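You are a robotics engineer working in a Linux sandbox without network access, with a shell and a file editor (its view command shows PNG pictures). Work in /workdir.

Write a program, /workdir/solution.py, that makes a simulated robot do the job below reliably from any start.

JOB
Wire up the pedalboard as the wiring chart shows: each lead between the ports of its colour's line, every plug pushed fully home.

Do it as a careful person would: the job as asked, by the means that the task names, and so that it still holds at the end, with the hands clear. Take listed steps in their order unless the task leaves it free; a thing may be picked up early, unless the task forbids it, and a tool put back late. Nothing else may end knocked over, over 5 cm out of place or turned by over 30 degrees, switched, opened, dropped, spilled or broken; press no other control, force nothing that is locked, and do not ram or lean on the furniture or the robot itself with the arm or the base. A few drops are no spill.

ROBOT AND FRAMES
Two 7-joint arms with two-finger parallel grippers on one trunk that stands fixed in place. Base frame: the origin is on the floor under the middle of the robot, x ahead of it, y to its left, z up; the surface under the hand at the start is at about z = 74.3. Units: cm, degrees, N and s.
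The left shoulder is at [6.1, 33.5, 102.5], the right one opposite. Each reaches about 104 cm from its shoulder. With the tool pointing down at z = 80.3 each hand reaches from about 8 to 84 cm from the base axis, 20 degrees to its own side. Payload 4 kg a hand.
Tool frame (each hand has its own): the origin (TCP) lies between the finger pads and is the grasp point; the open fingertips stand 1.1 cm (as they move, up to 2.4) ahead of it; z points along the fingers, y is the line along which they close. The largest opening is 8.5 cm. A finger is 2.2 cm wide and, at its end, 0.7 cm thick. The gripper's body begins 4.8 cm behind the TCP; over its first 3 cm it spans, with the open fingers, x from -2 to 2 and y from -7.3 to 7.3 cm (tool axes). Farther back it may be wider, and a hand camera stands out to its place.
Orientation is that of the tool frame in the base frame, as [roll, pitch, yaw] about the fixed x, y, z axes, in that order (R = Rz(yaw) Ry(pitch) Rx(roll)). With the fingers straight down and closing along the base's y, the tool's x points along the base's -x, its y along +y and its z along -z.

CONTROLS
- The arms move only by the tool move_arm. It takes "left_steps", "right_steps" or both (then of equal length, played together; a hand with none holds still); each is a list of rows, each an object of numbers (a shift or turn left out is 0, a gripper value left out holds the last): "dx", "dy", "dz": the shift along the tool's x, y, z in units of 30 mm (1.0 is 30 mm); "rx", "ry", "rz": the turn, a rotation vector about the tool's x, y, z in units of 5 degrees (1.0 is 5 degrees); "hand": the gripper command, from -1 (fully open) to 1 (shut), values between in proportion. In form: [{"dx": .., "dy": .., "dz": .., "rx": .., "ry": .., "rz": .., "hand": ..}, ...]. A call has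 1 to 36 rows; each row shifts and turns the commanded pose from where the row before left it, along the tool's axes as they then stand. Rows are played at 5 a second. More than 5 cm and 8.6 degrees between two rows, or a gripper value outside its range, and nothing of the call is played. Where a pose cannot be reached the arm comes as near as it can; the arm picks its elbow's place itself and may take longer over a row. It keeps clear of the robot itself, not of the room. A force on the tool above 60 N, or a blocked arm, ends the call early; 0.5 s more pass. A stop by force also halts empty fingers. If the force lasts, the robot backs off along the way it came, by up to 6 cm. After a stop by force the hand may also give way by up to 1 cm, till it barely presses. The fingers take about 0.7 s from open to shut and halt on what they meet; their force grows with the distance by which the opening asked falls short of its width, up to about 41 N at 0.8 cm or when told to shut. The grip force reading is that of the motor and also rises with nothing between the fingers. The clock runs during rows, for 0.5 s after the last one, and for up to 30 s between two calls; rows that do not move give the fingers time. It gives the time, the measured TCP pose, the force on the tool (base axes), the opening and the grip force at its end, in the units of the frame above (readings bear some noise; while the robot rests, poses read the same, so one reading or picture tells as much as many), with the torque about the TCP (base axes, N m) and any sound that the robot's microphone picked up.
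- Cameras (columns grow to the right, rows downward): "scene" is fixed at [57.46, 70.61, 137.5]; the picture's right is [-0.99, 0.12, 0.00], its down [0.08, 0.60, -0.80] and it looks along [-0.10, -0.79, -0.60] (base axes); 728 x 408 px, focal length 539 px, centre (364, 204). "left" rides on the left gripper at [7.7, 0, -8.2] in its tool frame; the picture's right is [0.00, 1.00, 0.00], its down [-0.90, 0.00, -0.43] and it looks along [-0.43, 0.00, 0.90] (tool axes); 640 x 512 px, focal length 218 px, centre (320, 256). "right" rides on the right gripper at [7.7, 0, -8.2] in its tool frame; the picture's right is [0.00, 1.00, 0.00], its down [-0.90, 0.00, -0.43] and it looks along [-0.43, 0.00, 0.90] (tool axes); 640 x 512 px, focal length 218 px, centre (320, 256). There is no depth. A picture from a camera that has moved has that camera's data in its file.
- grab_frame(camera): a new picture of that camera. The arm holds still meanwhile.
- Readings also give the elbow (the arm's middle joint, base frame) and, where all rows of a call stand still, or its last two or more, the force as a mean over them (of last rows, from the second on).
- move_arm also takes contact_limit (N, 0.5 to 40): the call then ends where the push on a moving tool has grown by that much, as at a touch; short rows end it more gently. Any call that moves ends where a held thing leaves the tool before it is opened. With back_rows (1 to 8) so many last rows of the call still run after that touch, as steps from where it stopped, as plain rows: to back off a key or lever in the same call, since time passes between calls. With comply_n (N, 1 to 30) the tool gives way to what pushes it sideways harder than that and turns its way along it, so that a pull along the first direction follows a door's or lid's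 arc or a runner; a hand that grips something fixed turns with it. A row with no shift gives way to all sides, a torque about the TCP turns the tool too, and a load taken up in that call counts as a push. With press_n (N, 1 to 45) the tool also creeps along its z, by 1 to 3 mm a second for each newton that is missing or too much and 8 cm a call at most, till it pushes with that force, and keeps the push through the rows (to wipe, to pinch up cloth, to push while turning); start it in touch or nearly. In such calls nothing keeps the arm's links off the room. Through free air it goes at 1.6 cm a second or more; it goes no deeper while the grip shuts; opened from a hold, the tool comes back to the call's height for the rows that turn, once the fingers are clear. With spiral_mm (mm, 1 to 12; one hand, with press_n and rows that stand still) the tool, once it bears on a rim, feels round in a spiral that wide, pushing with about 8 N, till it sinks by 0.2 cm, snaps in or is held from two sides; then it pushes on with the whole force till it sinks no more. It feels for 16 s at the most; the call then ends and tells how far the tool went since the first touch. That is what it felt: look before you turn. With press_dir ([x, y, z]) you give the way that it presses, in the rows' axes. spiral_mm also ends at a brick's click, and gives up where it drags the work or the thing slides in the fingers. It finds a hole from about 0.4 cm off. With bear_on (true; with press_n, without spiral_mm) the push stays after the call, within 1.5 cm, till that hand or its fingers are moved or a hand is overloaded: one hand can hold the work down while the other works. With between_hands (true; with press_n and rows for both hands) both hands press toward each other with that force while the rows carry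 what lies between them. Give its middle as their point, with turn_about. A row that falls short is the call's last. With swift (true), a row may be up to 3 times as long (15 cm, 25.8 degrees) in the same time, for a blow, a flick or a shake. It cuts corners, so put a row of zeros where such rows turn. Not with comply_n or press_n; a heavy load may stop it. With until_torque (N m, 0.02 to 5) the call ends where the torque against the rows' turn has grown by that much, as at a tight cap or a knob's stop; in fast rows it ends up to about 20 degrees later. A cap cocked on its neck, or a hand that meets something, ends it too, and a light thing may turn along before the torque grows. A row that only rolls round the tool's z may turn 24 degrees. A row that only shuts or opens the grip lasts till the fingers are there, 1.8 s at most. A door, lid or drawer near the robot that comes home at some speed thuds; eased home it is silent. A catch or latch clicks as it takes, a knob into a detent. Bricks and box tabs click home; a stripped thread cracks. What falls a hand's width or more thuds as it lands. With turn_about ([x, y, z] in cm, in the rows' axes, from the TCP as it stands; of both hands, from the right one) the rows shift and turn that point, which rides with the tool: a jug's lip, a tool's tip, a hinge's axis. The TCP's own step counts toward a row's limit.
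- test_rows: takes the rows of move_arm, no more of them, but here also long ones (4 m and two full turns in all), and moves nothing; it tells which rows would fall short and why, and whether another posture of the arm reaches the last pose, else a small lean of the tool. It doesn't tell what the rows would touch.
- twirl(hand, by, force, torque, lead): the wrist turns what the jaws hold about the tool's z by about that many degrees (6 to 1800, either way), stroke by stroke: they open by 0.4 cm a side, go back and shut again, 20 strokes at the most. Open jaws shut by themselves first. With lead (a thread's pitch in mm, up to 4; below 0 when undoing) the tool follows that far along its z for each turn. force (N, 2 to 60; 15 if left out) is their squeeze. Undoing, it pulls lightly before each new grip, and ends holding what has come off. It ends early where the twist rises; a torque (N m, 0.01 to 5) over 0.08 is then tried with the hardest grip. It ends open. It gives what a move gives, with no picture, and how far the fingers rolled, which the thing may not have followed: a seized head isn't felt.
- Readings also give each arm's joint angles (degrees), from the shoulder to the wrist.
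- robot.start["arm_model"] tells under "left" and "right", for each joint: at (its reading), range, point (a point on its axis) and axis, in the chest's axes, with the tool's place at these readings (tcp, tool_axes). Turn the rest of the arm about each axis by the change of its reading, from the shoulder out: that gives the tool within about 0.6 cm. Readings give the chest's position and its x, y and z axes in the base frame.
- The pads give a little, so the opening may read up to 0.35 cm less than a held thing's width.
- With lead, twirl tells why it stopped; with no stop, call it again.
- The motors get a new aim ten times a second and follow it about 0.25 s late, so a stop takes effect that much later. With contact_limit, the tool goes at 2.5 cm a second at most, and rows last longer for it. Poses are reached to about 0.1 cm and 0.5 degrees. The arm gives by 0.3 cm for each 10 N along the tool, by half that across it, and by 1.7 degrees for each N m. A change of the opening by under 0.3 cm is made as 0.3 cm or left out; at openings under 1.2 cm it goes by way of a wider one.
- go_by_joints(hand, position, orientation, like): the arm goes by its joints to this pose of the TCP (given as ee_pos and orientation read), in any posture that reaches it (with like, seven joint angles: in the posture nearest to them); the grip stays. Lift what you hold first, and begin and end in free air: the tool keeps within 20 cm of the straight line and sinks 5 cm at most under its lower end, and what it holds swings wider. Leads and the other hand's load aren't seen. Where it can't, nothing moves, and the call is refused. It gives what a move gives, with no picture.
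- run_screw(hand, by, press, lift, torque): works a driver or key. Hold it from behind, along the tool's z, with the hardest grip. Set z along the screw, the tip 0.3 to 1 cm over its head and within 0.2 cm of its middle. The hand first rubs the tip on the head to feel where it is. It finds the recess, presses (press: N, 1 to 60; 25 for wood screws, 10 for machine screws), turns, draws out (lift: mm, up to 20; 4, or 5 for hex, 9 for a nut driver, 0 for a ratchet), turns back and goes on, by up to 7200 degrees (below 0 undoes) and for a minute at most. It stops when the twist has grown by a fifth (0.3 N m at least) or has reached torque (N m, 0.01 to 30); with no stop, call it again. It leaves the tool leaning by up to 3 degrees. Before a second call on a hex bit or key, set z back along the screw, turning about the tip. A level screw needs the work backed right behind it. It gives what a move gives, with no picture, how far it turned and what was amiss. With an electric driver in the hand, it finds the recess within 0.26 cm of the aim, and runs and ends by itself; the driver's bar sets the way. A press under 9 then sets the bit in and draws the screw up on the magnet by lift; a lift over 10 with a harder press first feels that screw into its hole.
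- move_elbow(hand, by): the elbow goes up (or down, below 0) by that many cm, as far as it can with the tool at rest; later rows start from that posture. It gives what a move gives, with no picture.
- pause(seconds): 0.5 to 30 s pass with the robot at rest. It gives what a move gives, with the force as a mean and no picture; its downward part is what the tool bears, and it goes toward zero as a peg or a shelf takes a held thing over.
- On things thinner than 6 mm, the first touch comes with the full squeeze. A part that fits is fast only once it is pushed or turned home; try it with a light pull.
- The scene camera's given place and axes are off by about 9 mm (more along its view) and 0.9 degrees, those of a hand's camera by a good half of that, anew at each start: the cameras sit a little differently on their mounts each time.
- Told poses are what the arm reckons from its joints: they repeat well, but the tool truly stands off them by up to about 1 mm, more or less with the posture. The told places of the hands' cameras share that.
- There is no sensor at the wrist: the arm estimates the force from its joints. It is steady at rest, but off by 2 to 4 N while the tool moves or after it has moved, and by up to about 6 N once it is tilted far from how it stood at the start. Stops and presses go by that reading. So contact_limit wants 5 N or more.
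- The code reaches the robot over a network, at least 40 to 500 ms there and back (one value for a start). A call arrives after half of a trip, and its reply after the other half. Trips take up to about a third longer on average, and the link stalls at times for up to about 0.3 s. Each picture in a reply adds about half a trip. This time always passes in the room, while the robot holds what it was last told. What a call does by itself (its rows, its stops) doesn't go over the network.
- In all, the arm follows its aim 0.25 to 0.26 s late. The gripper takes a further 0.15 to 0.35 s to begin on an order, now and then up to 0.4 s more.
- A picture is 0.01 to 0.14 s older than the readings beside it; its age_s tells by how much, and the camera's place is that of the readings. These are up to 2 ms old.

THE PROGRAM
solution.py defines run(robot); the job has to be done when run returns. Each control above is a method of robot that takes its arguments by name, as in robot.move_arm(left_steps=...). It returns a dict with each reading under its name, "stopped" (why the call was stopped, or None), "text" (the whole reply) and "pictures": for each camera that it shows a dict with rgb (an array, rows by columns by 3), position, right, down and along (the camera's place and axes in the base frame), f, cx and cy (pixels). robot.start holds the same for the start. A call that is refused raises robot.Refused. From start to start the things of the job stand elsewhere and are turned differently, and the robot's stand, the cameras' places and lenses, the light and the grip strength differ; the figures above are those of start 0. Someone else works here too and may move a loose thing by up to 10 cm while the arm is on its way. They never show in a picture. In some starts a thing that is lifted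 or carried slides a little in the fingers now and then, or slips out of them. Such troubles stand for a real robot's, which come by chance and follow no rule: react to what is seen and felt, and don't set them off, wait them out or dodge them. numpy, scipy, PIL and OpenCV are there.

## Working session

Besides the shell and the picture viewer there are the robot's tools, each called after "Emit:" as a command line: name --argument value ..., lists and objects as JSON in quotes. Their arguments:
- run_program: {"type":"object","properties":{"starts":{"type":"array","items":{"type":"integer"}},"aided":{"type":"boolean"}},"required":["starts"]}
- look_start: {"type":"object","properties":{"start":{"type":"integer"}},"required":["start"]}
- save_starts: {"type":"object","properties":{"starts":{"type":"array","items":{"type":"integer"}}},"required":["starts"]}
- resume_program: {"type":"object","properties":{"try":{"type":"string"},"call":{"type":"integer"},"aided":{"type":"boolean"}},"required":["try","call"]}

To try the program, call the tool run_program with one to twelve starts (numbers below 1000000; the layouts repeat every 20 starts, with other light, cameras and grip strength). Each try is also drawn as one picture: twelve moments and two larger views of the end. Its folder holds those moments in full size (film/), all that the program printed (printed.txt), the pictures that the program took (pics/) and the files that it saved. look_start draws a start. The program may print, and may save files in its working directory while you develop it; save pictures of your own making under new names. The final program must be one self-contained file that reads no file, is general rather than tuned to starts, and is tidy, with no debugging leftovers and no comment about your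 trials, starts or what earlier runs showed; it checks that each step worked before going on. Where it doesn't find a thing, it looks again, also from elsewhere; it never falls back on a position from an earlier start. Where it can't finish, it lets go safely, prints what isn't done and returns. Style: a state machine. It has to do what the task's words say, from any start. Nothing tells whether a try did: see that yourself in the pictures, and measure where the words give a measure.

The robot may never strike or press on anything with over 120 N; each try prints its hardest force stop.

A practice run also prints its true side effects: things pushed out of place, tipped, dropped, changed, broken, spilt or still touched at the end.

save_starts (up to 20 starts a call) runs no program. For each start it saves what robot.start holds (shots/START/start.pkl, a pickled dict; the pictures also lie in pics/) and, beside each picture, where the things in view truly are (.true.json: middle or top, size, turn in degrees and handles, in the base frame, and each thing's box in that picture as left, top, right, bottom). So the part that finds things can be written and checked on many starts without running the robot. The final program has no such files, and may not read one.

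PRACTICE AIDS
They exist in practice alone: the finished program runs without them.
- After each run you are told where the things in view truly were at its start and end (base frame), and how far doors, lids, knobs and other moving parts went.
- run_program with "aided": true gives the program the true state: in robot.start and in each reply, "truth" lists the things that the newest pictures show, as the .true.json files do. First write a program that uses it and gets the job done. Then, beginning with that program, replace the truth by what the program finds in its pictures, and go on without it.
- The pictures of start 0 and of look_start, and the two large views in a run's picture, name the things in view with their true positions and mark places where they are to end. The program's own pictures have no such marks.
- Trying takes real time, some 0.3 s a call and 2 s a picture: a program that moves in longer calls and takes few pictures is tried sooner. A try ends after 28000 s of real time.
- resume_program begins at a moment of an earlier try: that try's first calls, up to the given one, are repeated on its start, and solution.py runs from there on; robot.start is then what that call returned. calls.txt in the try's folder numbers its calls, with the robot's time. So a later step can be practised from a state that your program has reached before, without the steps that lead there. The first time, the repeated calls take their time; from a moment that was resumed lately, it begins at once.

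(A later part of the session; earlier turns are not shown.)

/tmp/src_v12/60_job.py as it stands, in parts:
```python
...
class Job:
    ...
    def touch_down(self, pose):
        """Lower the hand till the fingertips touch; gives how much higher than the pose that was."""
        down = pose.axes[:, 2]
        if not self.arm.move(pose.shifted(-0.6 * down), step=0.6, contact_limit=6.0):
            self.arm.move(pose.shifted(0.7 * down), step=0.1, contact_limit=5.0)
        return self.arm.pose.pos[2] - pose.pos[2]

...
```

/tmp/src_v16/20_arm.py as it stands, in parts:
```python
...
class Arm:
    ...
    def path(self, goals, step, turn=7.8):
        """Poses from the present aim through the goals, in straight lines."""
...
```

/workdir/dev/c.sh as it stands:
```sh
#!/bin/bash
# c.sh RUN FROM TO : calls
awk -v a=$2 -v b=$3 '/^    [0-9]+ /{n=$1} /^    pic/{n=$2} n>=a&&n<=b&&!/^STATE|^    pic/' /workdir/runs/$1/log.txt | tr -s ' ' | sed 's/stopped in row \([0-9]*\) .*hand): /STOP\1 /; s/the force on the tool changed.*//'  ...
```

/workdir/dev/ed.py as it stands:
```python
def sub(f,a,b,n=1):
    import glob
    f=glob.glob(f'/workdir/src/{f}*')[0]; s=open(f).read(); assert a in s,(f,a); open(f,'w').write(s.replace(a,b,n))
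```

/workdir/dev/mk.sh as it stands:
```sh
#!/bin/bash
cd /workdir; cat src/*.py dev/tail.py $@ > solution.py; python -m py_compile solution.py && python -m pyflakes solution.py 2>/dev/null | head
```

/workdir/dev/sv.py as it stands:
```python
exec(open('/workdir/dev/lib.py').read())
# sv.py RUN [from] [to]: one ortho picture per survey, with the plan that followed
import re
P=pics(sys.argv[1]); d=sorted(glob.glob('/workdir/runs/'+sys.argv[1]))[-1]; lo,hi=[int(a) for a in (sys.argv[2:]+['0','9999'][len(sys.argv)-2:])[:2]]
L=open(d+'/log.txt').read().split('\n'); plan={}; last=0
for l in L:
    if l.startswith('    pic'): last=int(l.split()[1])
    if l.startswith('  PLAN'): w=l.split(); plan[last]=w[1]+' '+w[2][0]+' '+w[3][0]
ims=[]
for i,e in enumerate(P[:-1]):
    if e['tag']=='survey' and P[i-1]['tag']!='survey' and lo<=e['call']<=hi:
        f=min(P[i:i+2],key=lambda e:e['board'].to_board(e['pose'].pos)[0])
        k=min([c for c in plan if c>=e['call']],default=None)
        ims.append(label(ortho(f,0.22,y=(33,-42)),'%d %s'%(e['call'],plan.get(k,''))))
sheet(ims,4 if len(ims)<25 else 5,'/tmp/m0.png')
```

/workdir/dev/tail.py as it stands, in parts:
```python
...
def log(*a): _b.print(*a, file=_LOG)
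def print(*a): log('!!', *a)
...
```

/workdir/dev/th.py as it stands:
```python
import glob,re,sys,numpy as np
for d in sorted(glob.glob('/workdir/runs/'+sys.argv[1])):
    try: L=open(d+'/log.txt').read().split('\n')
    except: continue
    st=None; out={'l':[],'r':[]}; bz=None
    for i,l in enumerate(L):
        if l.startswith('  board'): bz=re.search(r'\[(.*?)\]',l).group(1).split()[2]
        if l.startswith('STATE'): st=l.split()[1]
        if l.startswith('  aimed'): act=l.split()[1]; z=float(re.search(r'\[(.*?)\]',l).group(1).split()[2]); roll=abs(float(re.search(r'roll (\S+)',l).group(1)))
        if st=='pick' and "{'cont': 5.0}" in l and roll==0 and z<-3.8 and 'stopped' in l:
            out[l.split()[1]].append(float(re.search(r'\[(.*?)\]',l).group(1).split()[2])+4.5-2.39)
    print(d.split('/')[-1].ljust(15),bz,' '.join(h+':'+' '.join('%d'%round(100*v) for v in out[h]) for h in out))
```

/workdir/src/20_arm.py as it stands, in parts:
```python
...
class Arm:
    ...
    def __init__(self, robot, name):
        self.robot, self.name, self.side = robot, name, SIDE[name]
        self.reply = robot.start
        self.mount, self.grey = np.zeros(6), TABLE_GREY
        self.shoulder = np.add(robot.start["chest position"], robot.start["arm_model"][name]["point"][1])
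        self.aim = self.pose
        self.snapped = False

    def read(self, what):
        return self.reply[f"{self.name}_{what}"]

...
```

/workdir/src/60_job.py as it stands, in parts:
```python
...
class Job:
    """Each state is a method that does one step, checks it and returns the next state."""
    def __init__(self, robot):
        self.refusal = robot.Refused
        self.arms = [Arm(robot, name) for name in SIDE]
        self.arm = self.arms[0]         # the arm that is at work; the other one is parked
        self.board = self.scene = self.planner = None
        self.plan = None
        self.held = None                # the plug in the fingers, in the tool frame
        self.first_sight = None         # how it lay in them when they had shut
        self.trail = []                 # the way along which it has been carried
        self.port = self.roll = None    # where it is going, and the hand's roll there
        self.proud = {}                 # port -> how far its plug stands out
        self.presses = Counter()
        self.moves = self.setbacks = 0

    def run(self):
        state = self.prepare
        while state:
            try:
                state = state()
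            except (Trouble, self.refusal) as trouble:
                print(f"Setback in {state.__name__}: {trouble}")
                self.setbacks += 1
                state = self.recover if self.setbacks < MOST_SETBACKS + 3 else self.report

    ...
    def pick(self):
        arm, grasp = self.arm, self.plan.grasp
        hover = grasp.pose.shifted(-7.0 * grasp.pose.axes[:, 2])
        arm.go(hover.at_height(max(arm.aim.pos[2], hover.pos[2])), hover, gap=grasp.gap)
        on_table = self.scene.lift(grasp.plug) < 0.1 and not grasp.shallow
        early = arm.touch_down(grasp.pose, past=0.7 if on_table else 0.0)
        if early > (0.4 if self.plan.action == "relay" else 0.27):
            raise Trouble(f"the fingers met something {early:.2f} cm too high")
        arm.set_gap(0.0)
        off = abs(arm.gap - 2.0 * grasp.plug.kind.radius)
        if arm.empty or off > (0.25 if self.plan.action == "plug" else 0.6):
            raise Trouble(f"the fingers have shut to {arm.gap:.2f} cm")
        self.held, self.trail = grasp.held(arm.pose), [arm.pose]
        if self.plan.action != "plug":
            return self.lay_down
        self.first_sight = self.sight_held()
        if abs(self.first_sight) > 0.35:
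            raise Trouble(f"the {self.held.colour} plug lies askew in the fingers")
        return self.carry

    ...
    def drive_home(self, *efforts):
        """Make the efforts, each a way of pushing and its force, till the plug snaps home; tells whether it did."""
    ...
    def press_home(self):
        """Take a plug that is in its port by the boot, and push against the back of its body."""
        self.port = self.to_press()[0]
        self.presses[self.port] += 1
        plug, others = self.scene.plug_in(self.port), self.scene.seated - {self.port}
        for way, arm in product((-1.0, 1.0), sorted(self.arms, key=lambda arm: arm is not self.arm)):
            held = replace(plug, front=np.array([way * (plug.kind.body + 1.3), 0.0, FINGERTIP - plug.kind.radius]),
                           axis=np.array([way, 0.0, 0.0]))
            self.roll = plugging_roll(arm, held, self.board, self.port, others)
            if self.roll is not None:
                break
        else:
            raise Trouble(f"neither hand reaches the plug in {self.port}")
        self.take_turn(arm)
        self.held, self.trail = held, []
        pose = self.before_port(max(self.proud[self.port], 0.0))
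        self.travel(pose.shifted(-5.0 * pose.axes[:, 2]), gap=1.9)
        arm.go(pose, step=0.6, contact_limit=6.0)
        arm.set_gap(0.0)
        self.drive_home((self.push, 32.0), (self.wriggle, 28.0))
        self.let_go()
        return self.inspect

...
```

View /tmp/m0.png

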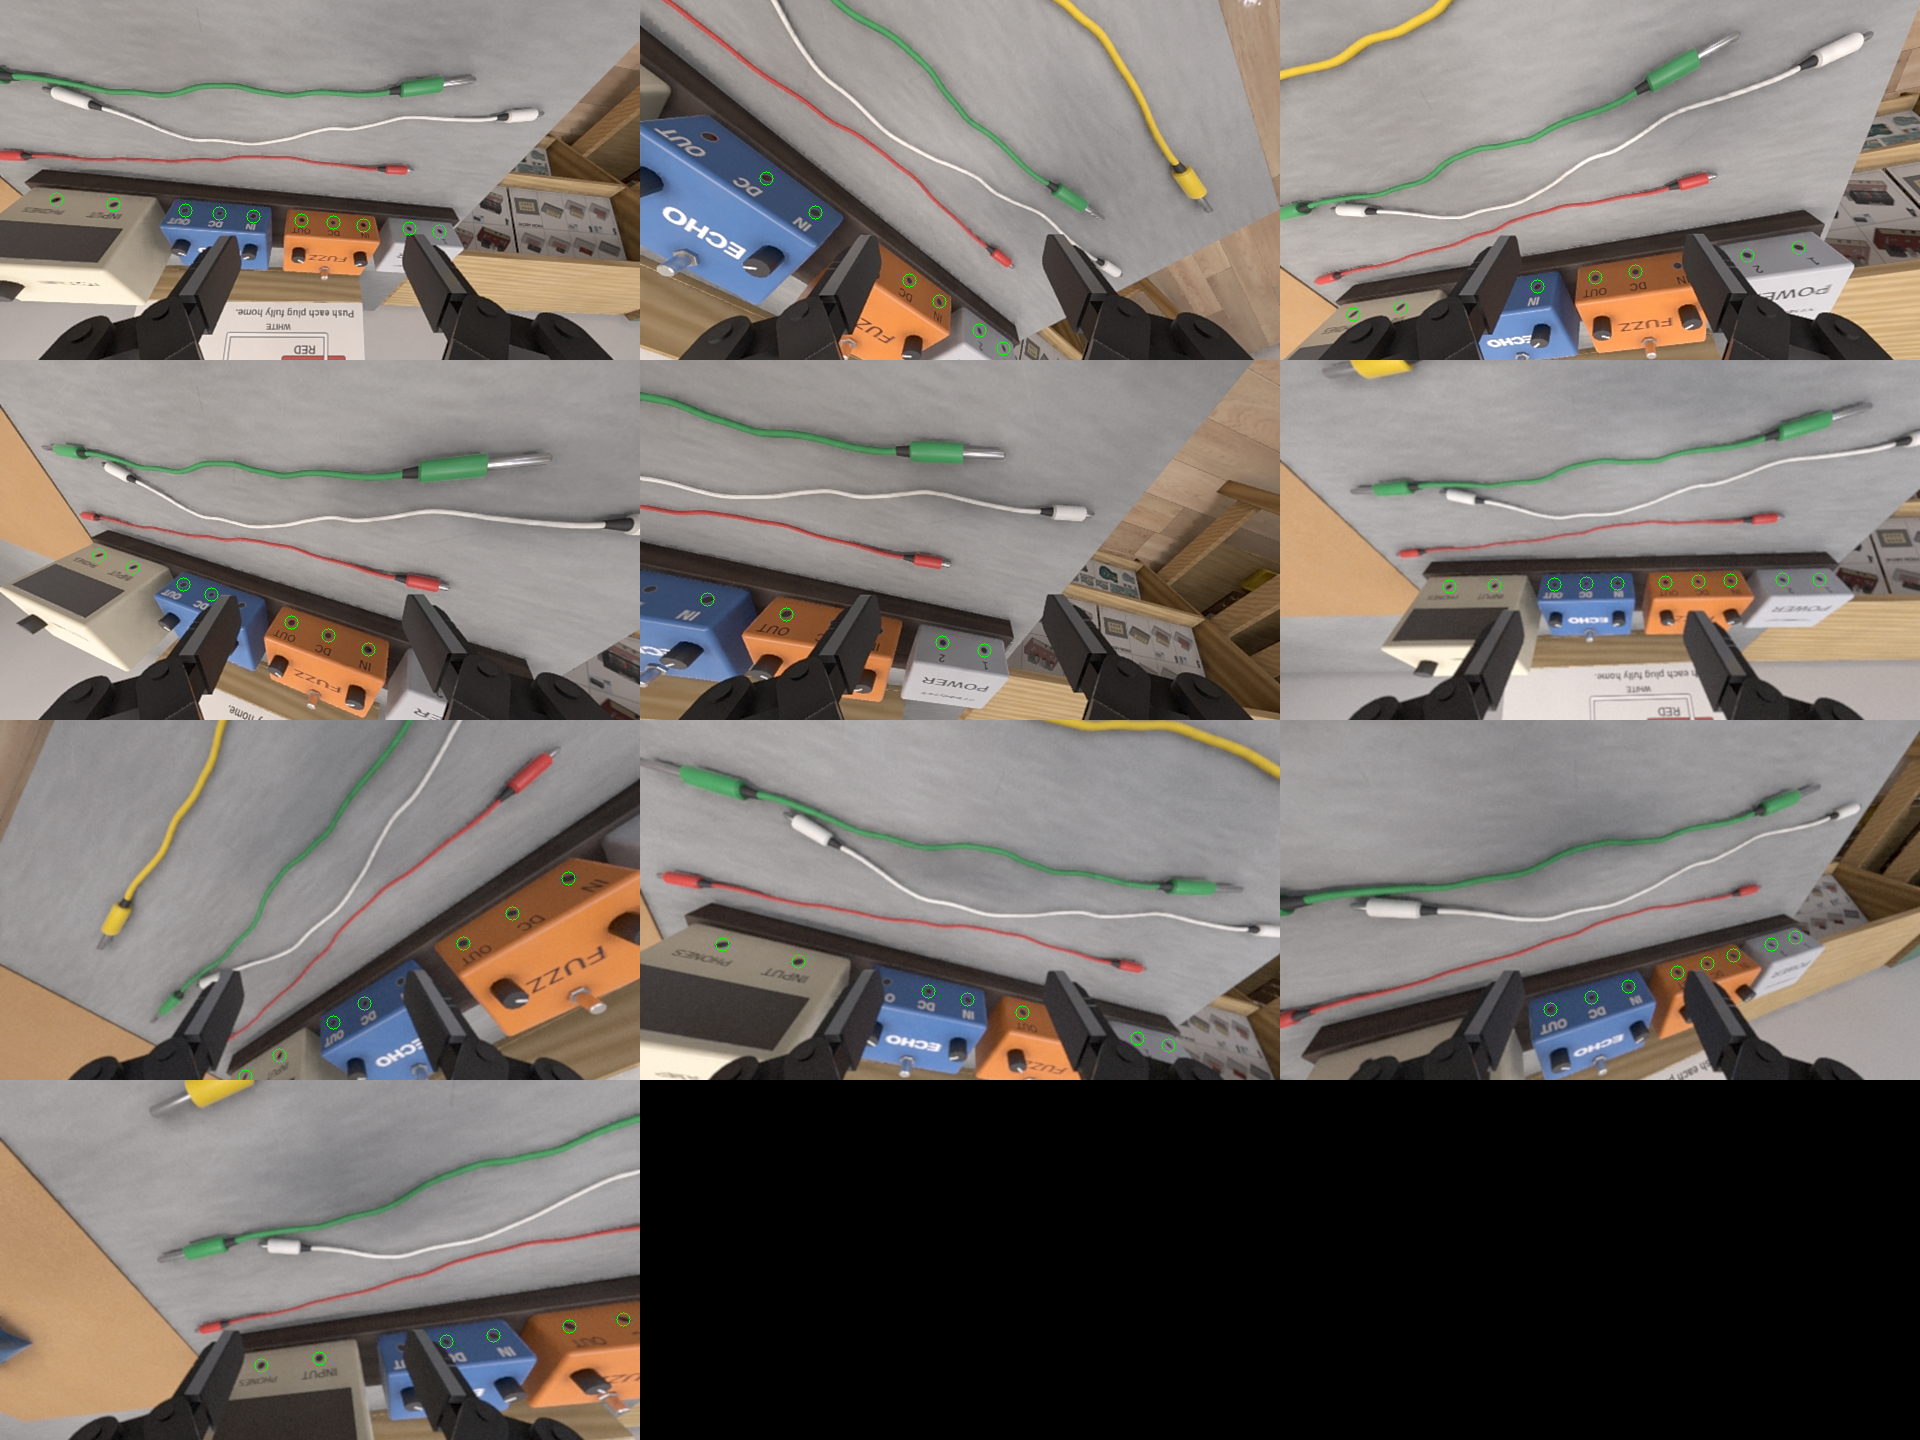

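```bash
cd /workdir; python - <<'E'
exec(open('/workdir/dev/ed.py').read())
sub('20','''        self.snapped = False

    def read''','''        self.snapped = False
        self.touches = [0.0]            # how far above its seen height the fingers have met the table

    def read''')
sub('60','''        early = arm.touch_down(grasp.pose, past=0.7 if on_table else 0.0)
''','''        early = arm.touch_down(grasp.pose, past=0.7 if on_table else 0.0)
        if on_table:
            arm.touches.append(early)
            early -= np.quantile(arm.touches[:-1], 0.25)
''')
sub('60','''        self.drive_home((self.push, 32.0), (self.wriggle, 28.0))
''','''        wedged = self.proud[self.port] > 0.5
        self.drive_home((self.push, 32.0), *[(self.wriggle, 28.0)] * wedged)
''')
E
grep -n "self.proud\[self.port\] = \|protrusions\[port\] for" src/60_job.py; python - <<'E'
import numpy as np
print([1]*(np.float64(1)>0.5)) if False else None
try: print([1]*(np.float64(1)>0.5))
except Exception as e: print('ERR',e)
E
python dev/th.py '031*' >/dev/null; grep -h -B1 -A8 "aimed.*roll -\?[12][0-9]" /workdir/runs/03*/log.txt | grep "aimed\|'cont': 5.0" | tr -s ' ' | cut -c1-120 | head -24
```

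```text
327:            self.proud[self.port] = protrusion
368:            self.proud = {port: protrusions[port] for port in ports
ERR can't multiply sequence by non-int of type 'numpy.bool'
 aimed relay right w[ -3.33 -30.58 -3.95] h-88 p0 s1.00 heading -88 roll 20 gap 1.7 -> ECHO DC (array([-14. , -25.5 , -2
 43 r 13 {'cont': 5.0} t69 [ -4.04 -30.24 -1.74] h-88 l0 r20 F [-0.3 -1.1 -0.5] gap 1.66 stopped in row 10 (right hand):
 aimed relay right w[-4.13 16.15 -3.95] h100 p0 s1.00 heading -260 roll -12 gap 1.7 -> POWER 2 (array([-9.5 , 18. , -2.1
 62 r 13 {'cont': 5.0} t107 [-4.66 15.8 -1.82] h-260 l0 r-12 F [-0.8 -2.8 0.9] gap 1.73 stopped in row 10 (right hand): 
 aimed relay right r[ -4.69 -25.3 -3.95] h-61 p0 s0.97 heading -61 roll 16 gap 1.7 -> FUZZ DC (array([ -9.5 , -31.5 , -2
 62 r 13 {'cont': 5.0} t123 [ -5.38 -25.39 -1.81] h-61 l-0 r16 F [1.5 1. 0.7] gap 1.63 stopped in row 8 (right hand): th
 aimed relay right w[ -3.3 -30.47 -3.95] h-88 p0 s0.99 heading -88 roll 20 gap 1.7 -> ECHO DC (array([-14. , -25.5 , -2.
 43 r 13 {'cont': 5.0} t65 [ -4.14 -30.27 -1.74] h-88 l0 r20 F [-1.4 -0.1 -0.2] gap 1.71 stopped in row 11 (right hand):
 aimed relay right r[ -3.62 -24.69 -3.95] h-72 p0 s0.99 heading -72 roll 20 gap 1.7 -> FUZZ DC (array([-17. , -22.5 , -2
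 62 r 13 {'cont': 5.0} t99 [ -4.41 -24.68 -1.76] h-72 l0 r20 F [ 0.1 -0.6 1.3] gap 1.63 stopped in row 10 (right hand): 
 aimed relay right r[ -4.16 -25.38 -3.95] h-64 p0 s0.94 heading -64 roll 20 gap 1.7 -> FUZZ DC (array([ -9.5 , -31.5 , -
 62 r 13 {'cont': 5.0} t96 [ -4.95 -25.42 -1.54] h-64 l-0 r20 F [-0.4 0.1 1.7] gap 1.63 stopped in row 8 (right hand): t
```

```bash
cd /workdir; python - <<'E'
exec(open('/workdir/dev/ed.py').read())
sub('60','''        wedged = self.proud[self.port] > 0.5
        self.drive_home((self.push, 32.0), *[(self.wriggle, 28.0)] * wedged)
''','''        if not self.drive_home((self.push, 32.0)) and self.proud[self.port] > 0.5:      # its pin may be wedged
            self.drive_home((self.wriggle, 28.0))
''')
sub('60','''        self.refusal = robot.Refused
''','')
sub('60','''            except (Trouble, self.refusal) as trouble:
''','''            except Exception as trouble:        # a failed check, a refused call or any other fault
''')
E
cat >> dev/tail.py <<'E'
_run1 = Job.run
def _checked(f):
    def g(self):
        try: return f(self)
        except Trouble: raise
        except Exception: log('!! UNEXPECTED', _tb.format_exc()); _b.print('UNEXPECTED', _tb.format_exc()[-200:]); raise
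    g.__name__ = f.__name__; return g
for _n in 'prepare find_board calibrate read_chart survey choose aim pick lay_down release carry line_up insert press_home inspect recover finish'.split(): setattr(Job, _n, _checked(getattr(Job, _n)))
E
awk 'length>120' src/*.py; python dev/sv.py '031*8117'; dev/mk.sh
```

```text
(no output)
```

View /tmp/m0.png

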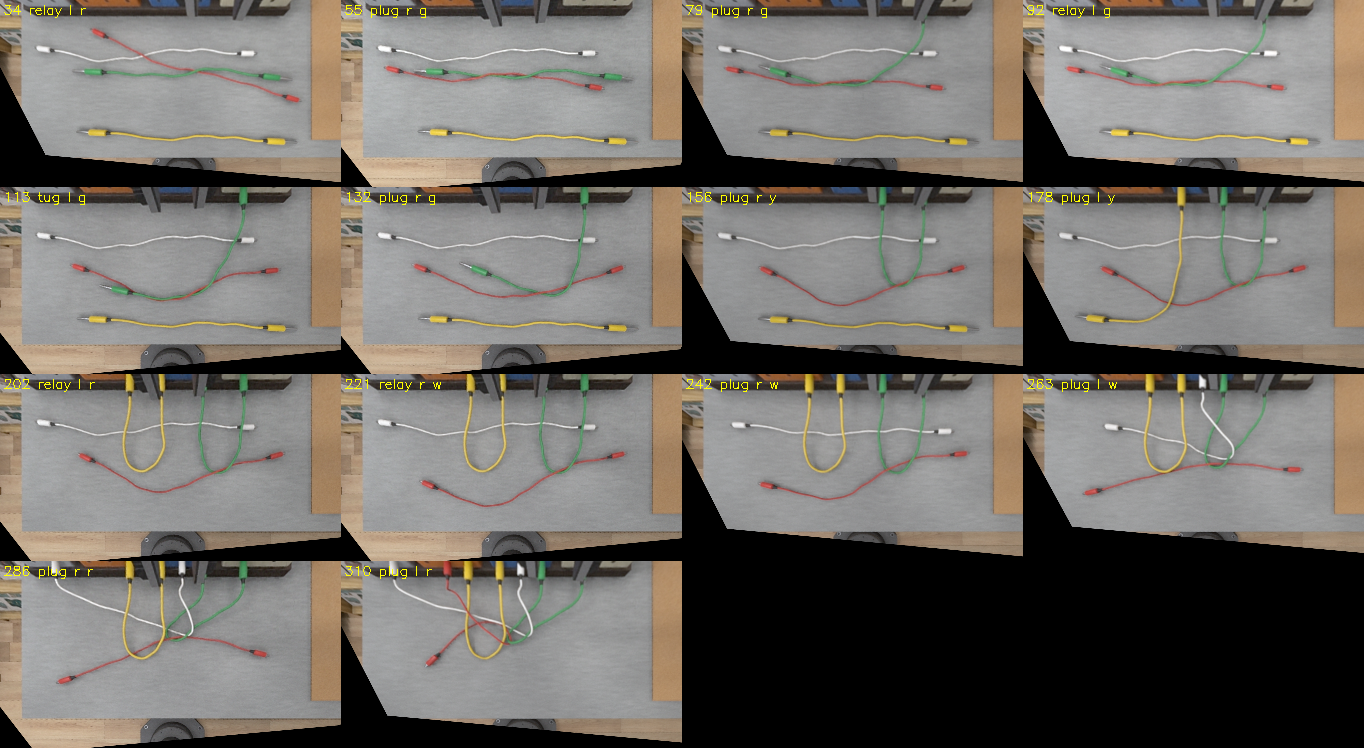

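```bash
cd /workdir; dev/c.sh '031*8117' 320 334 110; python - <<'E'
from PIL import Image
import glob
fs=sorted(glob.glob('/workdir/runs/031_start8117/pics/*.png'))
g=sorted(glob.glob('/workdir/runs/031_start8117/pics/0[3-9]*.png'))
W=Image.new('RGB',(1920,1000))
for i,f in enumerate(fs[-3:]): W.paste(Image.open(f).crop((0,0,640,330)),(i*640,0))
import os
print([os.path.basename(f) for f in g])
im=Image.open([f for f in g if '04' in os.path.basename(f)[:2]][1]); W.paste(im.crop((130,60,510,190)).resize((1900,650),Image.BICUBIC),(0,340))
W.save('/tmp/m0.png')
E
```

```text
 320 l 11 {'cont': 6.0} t631 [-18.8 12.65 -1.55] h133 l-0 r-0 F [ 2.1 1. -0.4] gap 2.36 
 321 l 13 {'cont': 5.0} t633 [-18.79 12.61 -2.11] h133 l0 r0 F [ 1.6 1. -2.5] gap 2.2 STOP10 
 322 l 1 t635 [-18.78 12.61 -2.08] h133 l-0 r0 F [ 1.7 0.6 -1. ] gap 1.12 
 SIGHT -0.05999999999999872
 324 l 2 {'cont': 9.0} t637 [-18.77 12.59 1.47] h133 l-0 r0 F [ 1.8 0.5 -1.9] gap 1.12 
 325 l 29 {'cont': 9.0} t652 [-3.97 21.73 1.88] h0 l-0 r-0 F [ 1. 1.4 -0.2] gap 1.12 
 SIGHT -0.0399999999999987
 327 l 1 t653 [-3.01 21.71 1.86] h0 l-0 r-0 F [ 0.6 0.3 -2. ] gap 1.12 
 328 l 22 {'cont': 24.0} t658 [-1.47 21.61 1.78] h-0 l-0 r0 F [ 1.2 0.4 -0.8] gap 1.12 snap STOP21 
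 329 l 1 t659 [-1.47 21.61 1.78] h-0 l-0 r0 F [ 1.6 0.7 -0.8] gap 1.12 
 330 l 1 t660 [-1.45 21.64 1.7 ] h-0 l-0 r0 F [ 2.6 0.1 -1.2] gap 1.88 
 331 l 3 t662 [-1.35 21.6 5.75] h-0 l-0 r0 F [ 0.9 1. -1.8] gap 1.88 
 loose r[-18.67 12.8 -3.95] h132 p0 s0.93
 332 l 6 t663 [-1.97 15.02 10.96] h0 l15 r-0 F [ 3.1 1.2 -0.7] gap 2.36 
 334 l 7 t666 [-2.05 1.04 10.89] h0 l15 r-0 F [2.1 1.6 0.2] gap 2.36 
['032_right.png', '034_right.png', '036_right.png', '039_right.png', '041_right.png', '044_right.png', '049_left.png', '052_left.png', '069_left.png', '072_left.png', '077_right.png', '079_right.png', '086_right.png', '090_right.png', '099_right.png']
```

View /tmp/m0.png

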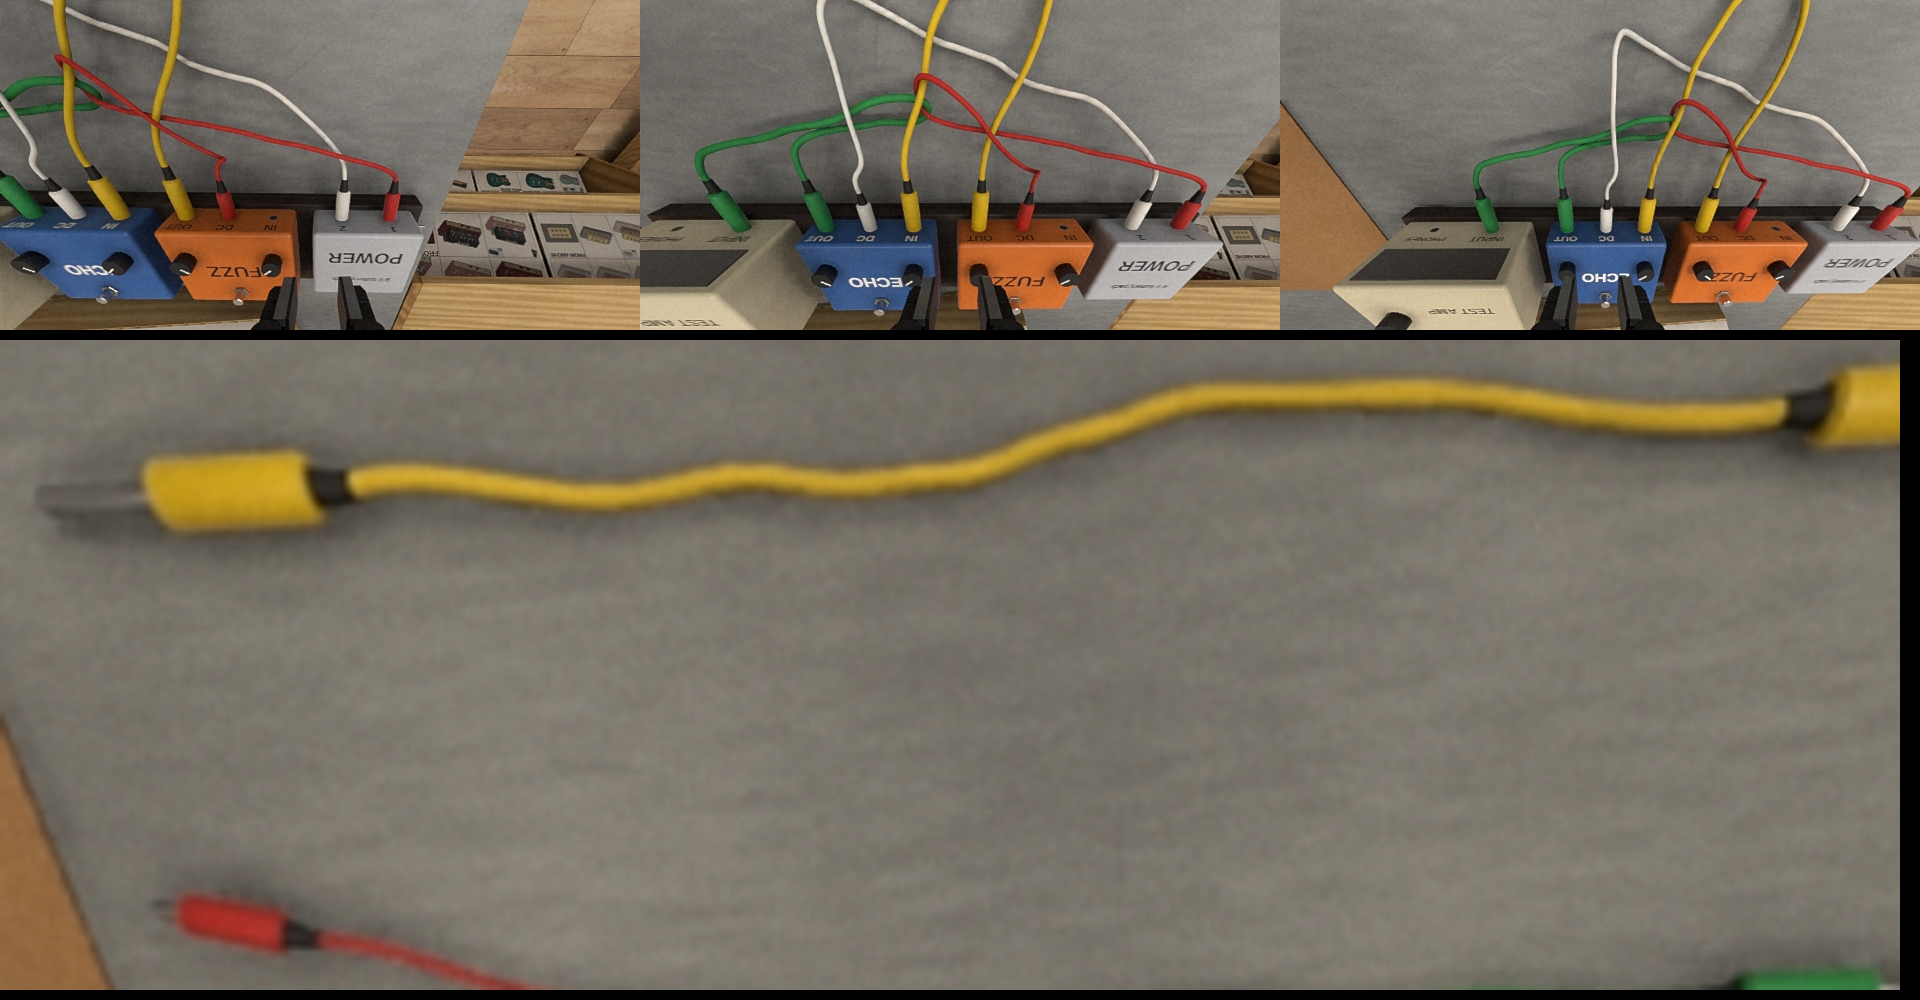

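Emit:
run_program --starts '[9200,9201,9202,9203,9204,9205,9206,9207,9208,9209]' --aided true

```text
start 9200: the program ran to its end; ended at 608 s after 284 calls; force stops 0; side effects: none; picture: runs/032_start9200/film.png
truly, at the start (base frame, cm): yellow patch lead middle [29.4, -5.0, 74.3]; yellow plug middle [26.8, 15.2, 74.6], turned 15.0 degrees; yellow plug middle [32.4, -25.2, 74.6], turned 28.0 degrees; green patch lead middle [40.8, 0.1, 74.3]; green plug middle [40.4, 20.5, 74.6], turned 12.0 degrees; green plug middle [41.5, -20.2, 74.6], turned 8.0 degrees; red power lead middle [44.0, -10.3, 74.3]; red plug middle [43.3, 12.1, 74.6], turned 74.0 degrees; red plug middle [45.1, -32.6, 74.6], turned 13.0 degrees; white power lead middle [50.7, -9.3, 74.3]; white plug middle [50.3, 13.1, 74.6], turned 15.0 degrees; white plug middle [51.5, -31.6, 74.6], turned 9.0 degrees
truly, at the end (base frame, cm): yellow patch lead middle [42.7, -0.3, 76.7]; yellow plug middle [54.1, 2.0, 78.5], turned 90.0 degrees; yellow plug middle [54.1, -4.0, 78.5], turned 30.0 degrees; green patch lead middle [42.6, -15.3, 76.6]; green plug middle [54.1, -12.0, 78.5], turned -110.0 degrees; green plug middle [54.1, -19.8, 78.5], turned -21.0 degrees; red power lead middle [42.2, 13.2, 76.1]; red plug middle [53.6, 20.7, 78.5], turned 90.0 degrees; red plug middle [53.6, 6.0, 78.5], turned 85.0 degrees; white power lead middle [43.4, 4.6, 76.1]; white plug middle [53.6, 16.3, 78.5], turned -96.0 degrees; white plug middle [53.6, -8.0, 78.5], turned -71.0 degrees; blue duster middle [48.4, -63.1, 76.4], its own corners [[52.3, -61.2, 74.4], [45.9, -53.4, 74.4], [54.6, -62.8, 76.7], [44.6, -74.9, 74.4]], 22% lying open; polish bottle middle [42.0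, -83.4, 79.4], turned -90.0 degrees; cleaner bottle middle [33.5, -83.4, 79.4], turned -90.0 degrees; fret oil bottle middle [50.5, -83.4, 79.4], turned -90.0 degrees
seated 8 moves 11 setbacks 0 t 607.4

start 9201: the program ran to its end; ended at 497 s after 250 calls; force stops 0; side effects: none; picture: runs/032_start9201/film.png
truly, at the start (base frame, cm): yellow patch lead middle [34.8, -0.8, 74.3]; yellow plug middle [33.0, 19.5, 74.6], turned 13.0 degrees; yellow plug middle [36.9, -21.1, 74.6], turned 26.0 degrees; green patch lead middle [46.2, -1.6, 74.3]; green plug middle [46.8, 18.8, 74.6], turned 10.0 degrees; green plug middle [45.7, -22.0, 74.6], turned 6.0 degrees; red power lead middle [42.5, -8.3, 74.3]; red plug middle [41.8, 14.1, 74.6], turned 75.0 degrees; red plug middle [43.5, -30.7, 74.6], turned 13.0 degrees; white power lead middle [52.2, -6.3, 74.3]; white plug middle [55.1, 15.9, 74.6], turned 6.0 degrees; white plug middle [49.5, -28.5, 74.6], turned 0.0 degrees
truly, at the end (base frame, cm): yellow patch lead middle [47.7, -0.2, 76.7]; yellow plug middle [59.1, 2.0, 78.5], turned -117.0 degrees; yellow plug middle [59.1, -4.0, 78.5], turned -58.0 degrees; green patch lead middle [47.6, -15.3, 76.6]; green plug middle [59.1, -12.0, 78.5], turned 97.0 degrees; green plug middle [59.1, -19.8, 78.5], turned 37.0 degrees; red power lead middle [47.2, 13.3, 76.1]; red plug middle [58.6, 20.7, 78.5], turned 90.0 degrees; red plug middle [58.6, 6.0, 78.5], turned -30.0 degrees; white power lead middle [48.4, 4.6, 76.1]; white plug middle [58.6, 16.3, 78.5], turned 139.0 degrees; white plug middle [58.6, -8.0, 78.5], turned -25.0 degrees; blue duster middle [53.3, -63.1, 76.4], its own corners [[57.3, -61.2, 74.4], [50.9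, -53.4, 74.4], [59.6, -62.8, 76.7], [49.5, -74.9, 74.4]], 22% lying open; cleaner bottle middle [38.5, -83.4, 79.4], turned -90.0 degrees; fret oil bottle middle [55.5, -83.4, 79.4], turned -90.0 degrees
seated 8 moves 9 setbacks 0 t 496.6

start 9202: the program ran to its end; ended at 903 s after 455 calls; force stops 0; side effects: none; picture: runs/032_start9202/film.png
truly, at the start (base frame, cm): yellow patch lead middle [42.4, 11.9, 74.3]; yellow plug middle [44.3, 32.2, 74.6], turned 3.0 degrees; yellow plug middle [40.9, -8.5, 74.6], turned 16.0 degrees; green patch lead middle [57.5, 13.7, 74.3]; green plug middle [58.6, 34.0, 74.6], turned 8.0 degrees; green plug middle [56.5, -6.7, 74.6], turned 4.0 degrees; red power lead middle [54.1, 7.4, 74.3]; red plug middle [53.5, 29.8, 74.6], turned 74.0 degrees; red plug middle [55.0, -15.0, 74.6], turned 13.0 degrees; white power lead middle [66.3, 14.6, 74.3]; white plug middle [66.9, 36.9, 74.6], turned 12.0 degrees; white plug middle [65.9, -7.8, 74.6], turned 6.0 degrees
truly, at the end (base frame, cm): yellow patch lead middle [57.7, 14.8, 76.7]; yellow plug middle [69.1, 17.0, 78.5], turned 120.0 degrees; yellow plug middle [69.1, 11.0, 78.5], turned 50.0 degrees; green patch lead middle [57.6, -0.3, 76.6]; green plug middle [69.1, 3.0, 78.5], turned 91.0 degrees; green plug middle [69.1, -4.8, 78.5], turned -42.0 degrees; red power lead middle [57.2, 28.3, 76.2]; red plug middle [68.6, 35.7, 78.5], turned 90.0 degrees; red plug middle [68.6, 21.0, 78.5], turned 40.0 degrees; white power lead middle [58.5, 19.8, 76.0]; white plug middle [68.6, 31.3, 78.5], turned -92.0 degrees; white plug middle [68.6, 7.0, 78.5], turned -88.0 degrees; cleaner bottle middle [48.5, -68.4, 79.4], turned -90.0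 degrees; polish bottle middle [57.0, -68.4, 79.4], turned -90.0 degrees; blue duster middle [63.3, -48.1, 76.4], its own corners [[67.3, -46.2, 74.4], [60.9, -38.4, 74.4], [69.6, -47.8, 76.7], [59.5, -59.9, 74.4]], 22% lying open; fret oil bottle middle [65.5, -68.4, 79.4], turned -90.0 degrees
seated 8 moves 21 setbacks 6 t 902.5

start 9203: the program ran to its end; ended at 845 s after 365 calls; force stops 0; side effects: none; picture: runs/032_start9203/film.png
truly, at the start (base frame, cm): yellow patch lead middle [36.9, 2.9, 74.3]; yellow plug middle [38.1, 23.2, 74.6], turned 4.0 degrees; yellow plug middle [36.0, -17.5, 74.6], turned 17.0 degrees; green patch lead middle [52.1, -3.2, 74.5]; green plug middle [47.9, 16.8, 74.6], turned -170.0 degrees; green plug middle [56.6, -23.1, 74.6], turned 18.0 degrees; red power lead middle [41.5, 6.9, 74.3]; red plug middle [42.5, 29.2, 74.6], turned 70.0 degrees; red plug middle [40.7, -15.5, 74.6], turned 9.0 degrees; white power lead middle [53.8, -0.7, 74.3]; white plug middle [55.2, 21.6, 74.6], turned 10.0 degrees; white plug middle [52.7, -23.0, 74.6], turned 2.0 degrees; wiring chart middle [81.4, 2.0, 91.1], turned -91.0 degrees
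truly, at the end (base frame, cm): yellow patch lead middle [47.7, 4.8, 76.8]; yellow plug middle [59.1, 7.0, 78.5], turned 88.0 degrees; yellow plug middle [59.1, 1.0, 78.5], turned 72.0 degrees; green patch lead middle [47.8, -10.2, 76.2]; green plug middle [59.1, -7.0, 78.5], turned 98.0 degrees; green plug middle [59.1, -14.8, 78.5], turned -68.0 degrees; red power lead middle [47.3, 18.6, 76.1]; red plug middle [58.6, 25.7, 78.5], turned -161.0 degrees; red plug middle [58.6, 11.0, 78.5], turned -80.0 degrees; white power lead middle [48.4, 9.6, 76.3]; white plug middle [58.6, 21.3, 78.5], turned 90.0 degrees; white plug middle [58.6, -3.0, 78.5], turned 90.0 degrees; blue duster middle [53.4, -58.1, 76.4], its own corners [[57.3, -56.2, 74.4], [50.9, -48.4, 74.4], [59.6, -57.8, 76.7], [49.6, -69.9, 74.4]], 22% lying open; cleaner bottle middle [38.5, -78.4, 79.4], turned -90.0 degrees; polish bottle middle [47.0, -78.4, 79.4], turned -90.0 degrees; fret oil bottle middle [55.5, -78.4, 79.4], turned -90.0 degrees
seated 8 moves 14 setbacks 2 t 844.6

start 9204: the program ran to its end; ended at 573 s after 244 calls; force stops 0; side effects: none; picture: runs/032_start9204/film.png
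truly, at the start (base frame, cm): yellow patch lead middle [30.1, -6.3, 74.3]; yellow plug middle [28.8, 14.1, 74.6], turned 12.0 degrees; yellow plug middle [31.8, -26.6, 74.6], turned 25.0 degrees; green patch lead middle [42.1, -4.9, 74.3]; green plug middle [42.1, 15.6, 74.6], turned 11.0 degrees; green plug middle [42.2, -25.3, 74.6], turned 7.0 degrees; red power lead middle [38.2, -4.1, 74.3]; red plug middle [38.6, 18.3, 74.6], turned 72.0 degrees; red plug middle [38.2, -26.5, 74.6], turned 10.0 degrees; white power lead middle [45.2, 1.5, 74.3]; white plug middle [42.2, 23.7, 74.6], turned 21.0 degrees; white plug middle [48.5, -20.6, 74.6], turned 16.0 degrees; wiring chart middle [82.4, -10.5, 91.1], turned -78.0 degrees
truly, at the end (base frame, cm): yellow patch lead middle [42.7, -0.2, 76.7]; yellow plug middle [54.1, 2.0, 78.5], turned 169.0 degrees; yellow plug middle [54.1, -4.0, 78.5], turned -76.0 degrees; green patch lead middle [42.6, -15.2, 76.7]; green plug middle [54.1, -12.0, 78.5], turned 90.0 degrees; green plug middle [54.1, -19.8, 78.5], turned 44.0 degrees; red power lead middle [42.2, 13.2, 76.2]; red plug middle [53.6, 20.7, 78.5], turned 90.0 degrees; red plug middle [53.6, 6.0, 78.5], turned -17.0 degrees; white power lead middle [43.4, 4.7, 76.1]; white plug middle [53.6, 16.3, 78.5], turned 139.0 degrees; white plug middle [53.6, -8.0, 78.5], turned -100.0 degrees; blue duster middle [48.4, -63.1, 76.4], its own corners [[52.3, -61.2, 74.4], [45.9, -53.4, 74.4], [54.6, -62.8, 76.7], [44.6, -74.9, 74.4]], 22% lying open; polish bottle middle [42.0, -83.4, 79.4], turned -90.0 degrees; cleaner bottle middle [33.5, -83.4, 79.4], turned -90.0 degrees; fret oil bottle middle [50.5, -83.4, 79.4], turned -90.0 degrees
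seated 8 moves 9 setbacks 0 t 573.3

start 9205: the program ran to its end; ended at 553 s after 274 calls; force stops 0; side effects: none; picture: runs/032_start9205/film.png
truly, at the start (base frame, cm): yellow patch lead middle [42.7, 7.1, 74.3]; yellow plug middle [43.3, 27.5, 74.6], turned 6.0 degrees; yellow plug middle [42.5, -13.3, 74.6], turned 19.0 degrees; green patch lead middle [51.8, 11.2, 74.3]; green plug middle [52.3, 31.6, 74.6], turned 10.0 degrees; green plug middle [51.5, -9.2, 74.6], turned 6.0 degrees; red power lead middle [49.2, 1.8, 74.3]; red plug middle [47.5, 24.1, 74.6], turned 77.0 degrees; red plug middle [51.2, -20.5, 74.6], turned 16.0 degrees; white power lead middle [57.9, 5.0, 74.3]; white plug middle [59.8, 27.3, 74.6], turned 9.0 degrees; white plug middle [56.3, -17.4, 74.6], turned 3.0 degrees; blue duster middle [58.4, -53.1, 76.4], its own corners [[62.3, -51.2, 74.4], [55.9, -43.4, 74.4], [64.6, -52.8, 76.7], [54.6, -64.9, 74.4]], 22% lying open
truly, at the end (base frame, cm): yellow patch lead middle [52.7, 9.8, 76.7]; yellow plug middle [64.1, 12.0, 78.5], turned 91.0 degrees; yellow plug middle [64.1, 6.0, 78.5], turned 89.0 degrees; green patch lead middle [52.6, -5.3, 76.6]; green plug middle [64.1, -2.0, 78.5], turned 121.0 degrees; green plug middle [64.1, -9.8, 78.5], turned -76.0 degrees; red power lead middle [52.2, 23.3, 76.1]; red plug middle [63.6, 16.0, 78.5], turned 90.0 degrees; white power lead middle [53.4, 14.5, 76.1]; white plug middle [63.6, 26.3, 78.5], turned 91.0 degrees; white plug middle [63.6, 2.0, 78.5], turned 61.0 degrees; cleaner bottle middle [43.5, -73.4, 79.4], turned -90.0 degrees; blue duster middle [58.4, -53.1, 76.4], its own corners [[62.3, -51.2, 74.4], [55.9, -43.4, 74.4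], [64.6, -52.8, 76.7], [54.6, -64.9, 74.4]], 22% lying open; polish bottle middle [52.0, -73.4, 79.4], turned -90.0 degrees; fret oil bottle middle [60.5, -73.4, 79.4], turned -90.0 degrees
seated 8 moves 10 setbacks 0 t 553.3

start 9206: the program ran to its end; ended at 829 s after 409 calls; force stops 0; side effects: none; picture: runs/032_start9206/film.png
truly, at the start (base frame, cm): yellow patch lead middle [37.4, 11.1, 74.3]; yellow plug middle [35.8, 31.5, 74.6], turned 12.0 degrees; yellow plug middle [39.3, -9.2, 74.6], turned 25.0 degrees; green patch lead middle [61.4, 2.8, 74.3]; green plug middle [60.8, 23.2, 74.6], turned 13.0 degrees; green plug middle [62.1, -17.6, 74.6], turned 9.0 degrees; red power lead middle [42.8, 6.7, 74.3]; red plug middle [41.9, 29.1, 74.6], turned 75.0 degrees; red plug middle [44.1, -15.6, 74.6], turned 14.0 degrees; white power lead middle [58.5, 11.0, 74.3]; white plug middle [59.4, 33.3, 74.6], turned 11.0 degrees; white plug middle [58.0, -11.4, 74.6], turned 6.0 degrees
truly, at the end (base frame, cm): yellow patch lead middle [52.7, 9.8, 76.7]; yellow plug middle [64.1, 12.0, 78.5], turned 102.0 degrees; yellow plug middle [64.1, 6.0, 78.5], turned -58.0 degrees; green patch lead middle [53.5, -7.8, 76.7]; green plug middle [64.1, -2.0, 78.5], turned -90.0 degrees; green plug middle [64.1, -9.8, 78.5], turned -88.0 degrees; red power lead middle [52.2, 23.5, 76.1]; red plug middle [63.6, 30.7, 78.5], turned 122.0 degrees; red plug middle [63.6, 16.0, 78.5], turned 41.0 degrees; white power lead middle [53.3, 14.5, 76.2]; white plug middle [63.6, 26.3, 78.5], turned 91.0 degrees; white plug middle [63.6, 2.0, 78.5], turned 90.0 degrees; cleaner bottle middle [43.5, -73.4, 79.4], turned -90.0 degrees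; blue duster middle [58.4, -53.1, 76.4], its own corners [[62.3, -51.2, 74.4], [55.9, -43.4, 74.4], [64.6, -52.8, 76.7], [54.6, -64.9, 74.4]], 22% lying open; polish bottle middle [52.0, -73.4, 79.4], turned -90.0 degrees
seated 8 moves 18 setbacks 4 t 829.1

start 9207: the program ran to its end; ended at 818 s after 380 calls; force stops 0; side effects: none; picture: runs/032_start9207/film.png
truly, at the start (base frame, cm): yellow patch lead middle [41.3, -6.6, 74.3]; yellow plug middle [39.4, 13.7, 74.6], turned 13.0 degrees; yellow plug middle [43.5, -26.9, 74.6], turned 26.0 degrees; green patch lead middle [51.8, -12.7, 74.3]; green plug middle [48.5, 7.4, 74.6], turned 20.0 degrees; green plug middle [53.0, -33.1, 74.6], turned 7.0 degrees; red power lead middle [60.1, -14.4, 74.3]; red plug middle [58.3, 7.9, 74.6], turned -175.0 degrees; red plug middle [62.3, -36.6, 74.6], turned 7.0 degrees; white power lead middle [54.6, -4.0, 74.3]; white plug middle [49.9, 17.7, 74.6], turned 32.0 degrees; white plug middle [54.2, -25.6, 74.6], turned 7.0 degrees
truly, at the end (base frame, cm): yellow patch lead middle [52.7, -5.2, 76.7]; yellow plug middle [64.1, -3.0, 78.5], turned 115.0 degrees; yellow plug middle [64.1, -9.0, 78.5], turned 34.0 degrees; green patch lead middle [52.6, -20.4, 76.7]; green plug middle [64.1, -17.0, 78.5], turned 92.0 degrees; green plug middle [64.1, -24.8, 78.5], turned -51.0 degrees; red power lead middle [52.3, 7.6, 76.2]; red plug middle [63.6, 15.7, 78.4], turned 93.0 degrees; red plug middle [63.6, 1.0, 78.5], turned 89.0 degrees; white power lead middle [53.4, -0.4, 76.1]; white plug middle [63.6, 11.3, 78.5], turned 91.0 degrees; white plug middle [63.6, -13.0, 78.5], turned 89.0 degrees; blue duster middle [58.4,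 -68.1, 76.4], its own corners [[62.3, -66.2, 74.4], [55.9, -58.4, 74.4], [64.6, -67.8, 76.7], [54.6, -79.9, 74.4]], 22% lying open; polish bottle middle [52.0, -88.4, 79.4], turned -90.0 degrees
seated 8 moves 17 setbacks 3 t 817.6

start 9208: the program ran to its end; ended at 516 s after 265 calls; force stops 0; side effects: none; picture: runs/032_start9208/film.png
truly, at the start (base frame, cm): yellow patch lead middle [35.7, -9.8, 74.3]; yellow plug middle [37.1, 10.6, 74.6], turned 4.0 degrees; yellow plug middle [34.6, -30.1, 74.6], turned 17.0 degrees; green patch lead middle [47.5, -5.7, 74.3]; green plug middle [47.4, 14.7, 74.6], turned 12.0 degrees; green plug middle [47.9, -26.1, 74.6], turned 8.0 degrees; red power lead middle [43.2, -7.5, 74.3]; red plug middle [42.6, 14.8, 74.6], turned 74.0 degrees; red plug middle [44.1, -29.9, 74.6], turned 13.0 degrees; white power lead middle [54.0, -7.2, 74.3]; white plug middle [54.3, 15.2, 74.6], turned 13.0 degrees; white plug middle [54.1, -29.5, 74.6], turned 7.0 degrees
truly, at the end (base frame, cm): yellow patch lead middle [47.7, -5.1, 76.8]; yellow plug middle [59.1, -3.0, 78.5], turned -91.0 degrees; yellow plug middle [59.1, -9.0, 78.5], turned -47.0 degrees; green patch lead middle [47.6, -20.2, 76.6]; green plug middle [59.1, -17.0, 78.5], turned 93.0 degrees; green plug middle [59.1, -24.8, 78.5], turned -49.0 degrees; red power lead middle [47.3, 8.3, 76.0]; red plug middle [58.6, 15.7, 78.5], turned 90.0 degrees; red plug middle [58.6, 1.0, 78.5], turned -88.0 degrees; white power lead middle [48.4, -0.2, 76.2]; white plug middle [58.6, 11.3, 78.5], turned 88.0 degrees; white plug middle [58.6, -13.0, 78.5], turned 90.0 degrees; blue duster middle [53.4, -68.1, 76.4], its own corners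 [[57.3, -66.2, 74.4], [50.9, -58.4, 74.4], [59.6, -67.8, 76.7], [49.6, -79.9, 74.4]], 22% lying open; cleaner bottle middle [38.5, -88.4, 79.4], turned -90.0 degrees; polish bottle middle [47.0, -88.4, 79.4], turned -90.0 degrees; fret oil bottle middle [55.5, -88.4, 79.4], turned -90.0 degrees
seated 8 moves 10 setbacks 0 t 516.4

start 9209: the program ran to its end; ended at 748 s after 361 calls; force stops 0; side effects: none; picture: runs/032_start9209/film.png
truly, at the start (base frame, cm): yellow patch lead middle [30.4, 5.0, 74.4]; yellow plug middle [33.0, 25.2, 74.7], turned 86.0 degrees; yellow plug middle [28.2, -15.3, 74.6], turned 3.0 degrees; green patch lead middle [41.6, 9.0, 74.3]; green plug middle [40.5, 29.4, 74.6], turned 14.0 degrees; green plug middle [42.8, -11.3, 74.6], turned 10.0 degrees; red power lead middle [33.3, 13.3, 74.3]; red plug middle [31.0, 35.6, 74.6], turned 39.0 degrees; red plug middle [35.9, -8.9, 74.6], turned 18.0 degrees; white power lead middle [44.8, 6.1, 74.3]; white plug middle [43.6, 28.4, 74.6], turned 17.0 degrees; white plug middle [46.3, -16.3, 74.6], turned 11.0 degrees
truly, at the end (base frame, cm): yellow patch lead middle [42.7, 14.8, 76.7]; yellow plug middle [54.1, 17.0, 78.5], turned 90.0 degrees; yellow plug middle [54.1, 11.0, 78.5], turned 89.0 degrees; green patch lead middle [42.6, -0.3, 76.6]; green plug middle [54.1, 3.0, 78.5], turned -173.0 degrees; green plug middle [54.1, -4.8, 78.5], turned -85.0 degrees; red power lead middle [42.3, 28.5, 76.1]; red plug middle [53.6, 35.7, 78.5], turned -95.0 degrees; red plug middle [53.6, 21.0, 78.5], turned 89.0 degrees; white power lead middle [43.4, 19.3, 76.2]; white plug middle [53.6, 31.3, 78.5], turned 92.0 degrees; white plug middle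 [53.6, 7.0, 78.5], turned 87.0 degrees; polish bottle middle [42.0, -68.4, 79.4], turned -90.0 degrees; cleaner bottle middle [33.5, -68.4, 79.4], turned -90.0 degrees; blue duster middle [48.3, -48.1, 76.4], its own corners [[52.3, -46.2, 74.4], [45.9, -38.4, 74.4], [54.6, -47.8, 76.7], [44.5, -59.9, 74.4]], 22% lying open; fret oil bottle middle [50.5, -68.4, 79.4], turned -90.0 degrees
seated 8 moves 16 setbacks 6 t 748.0
```

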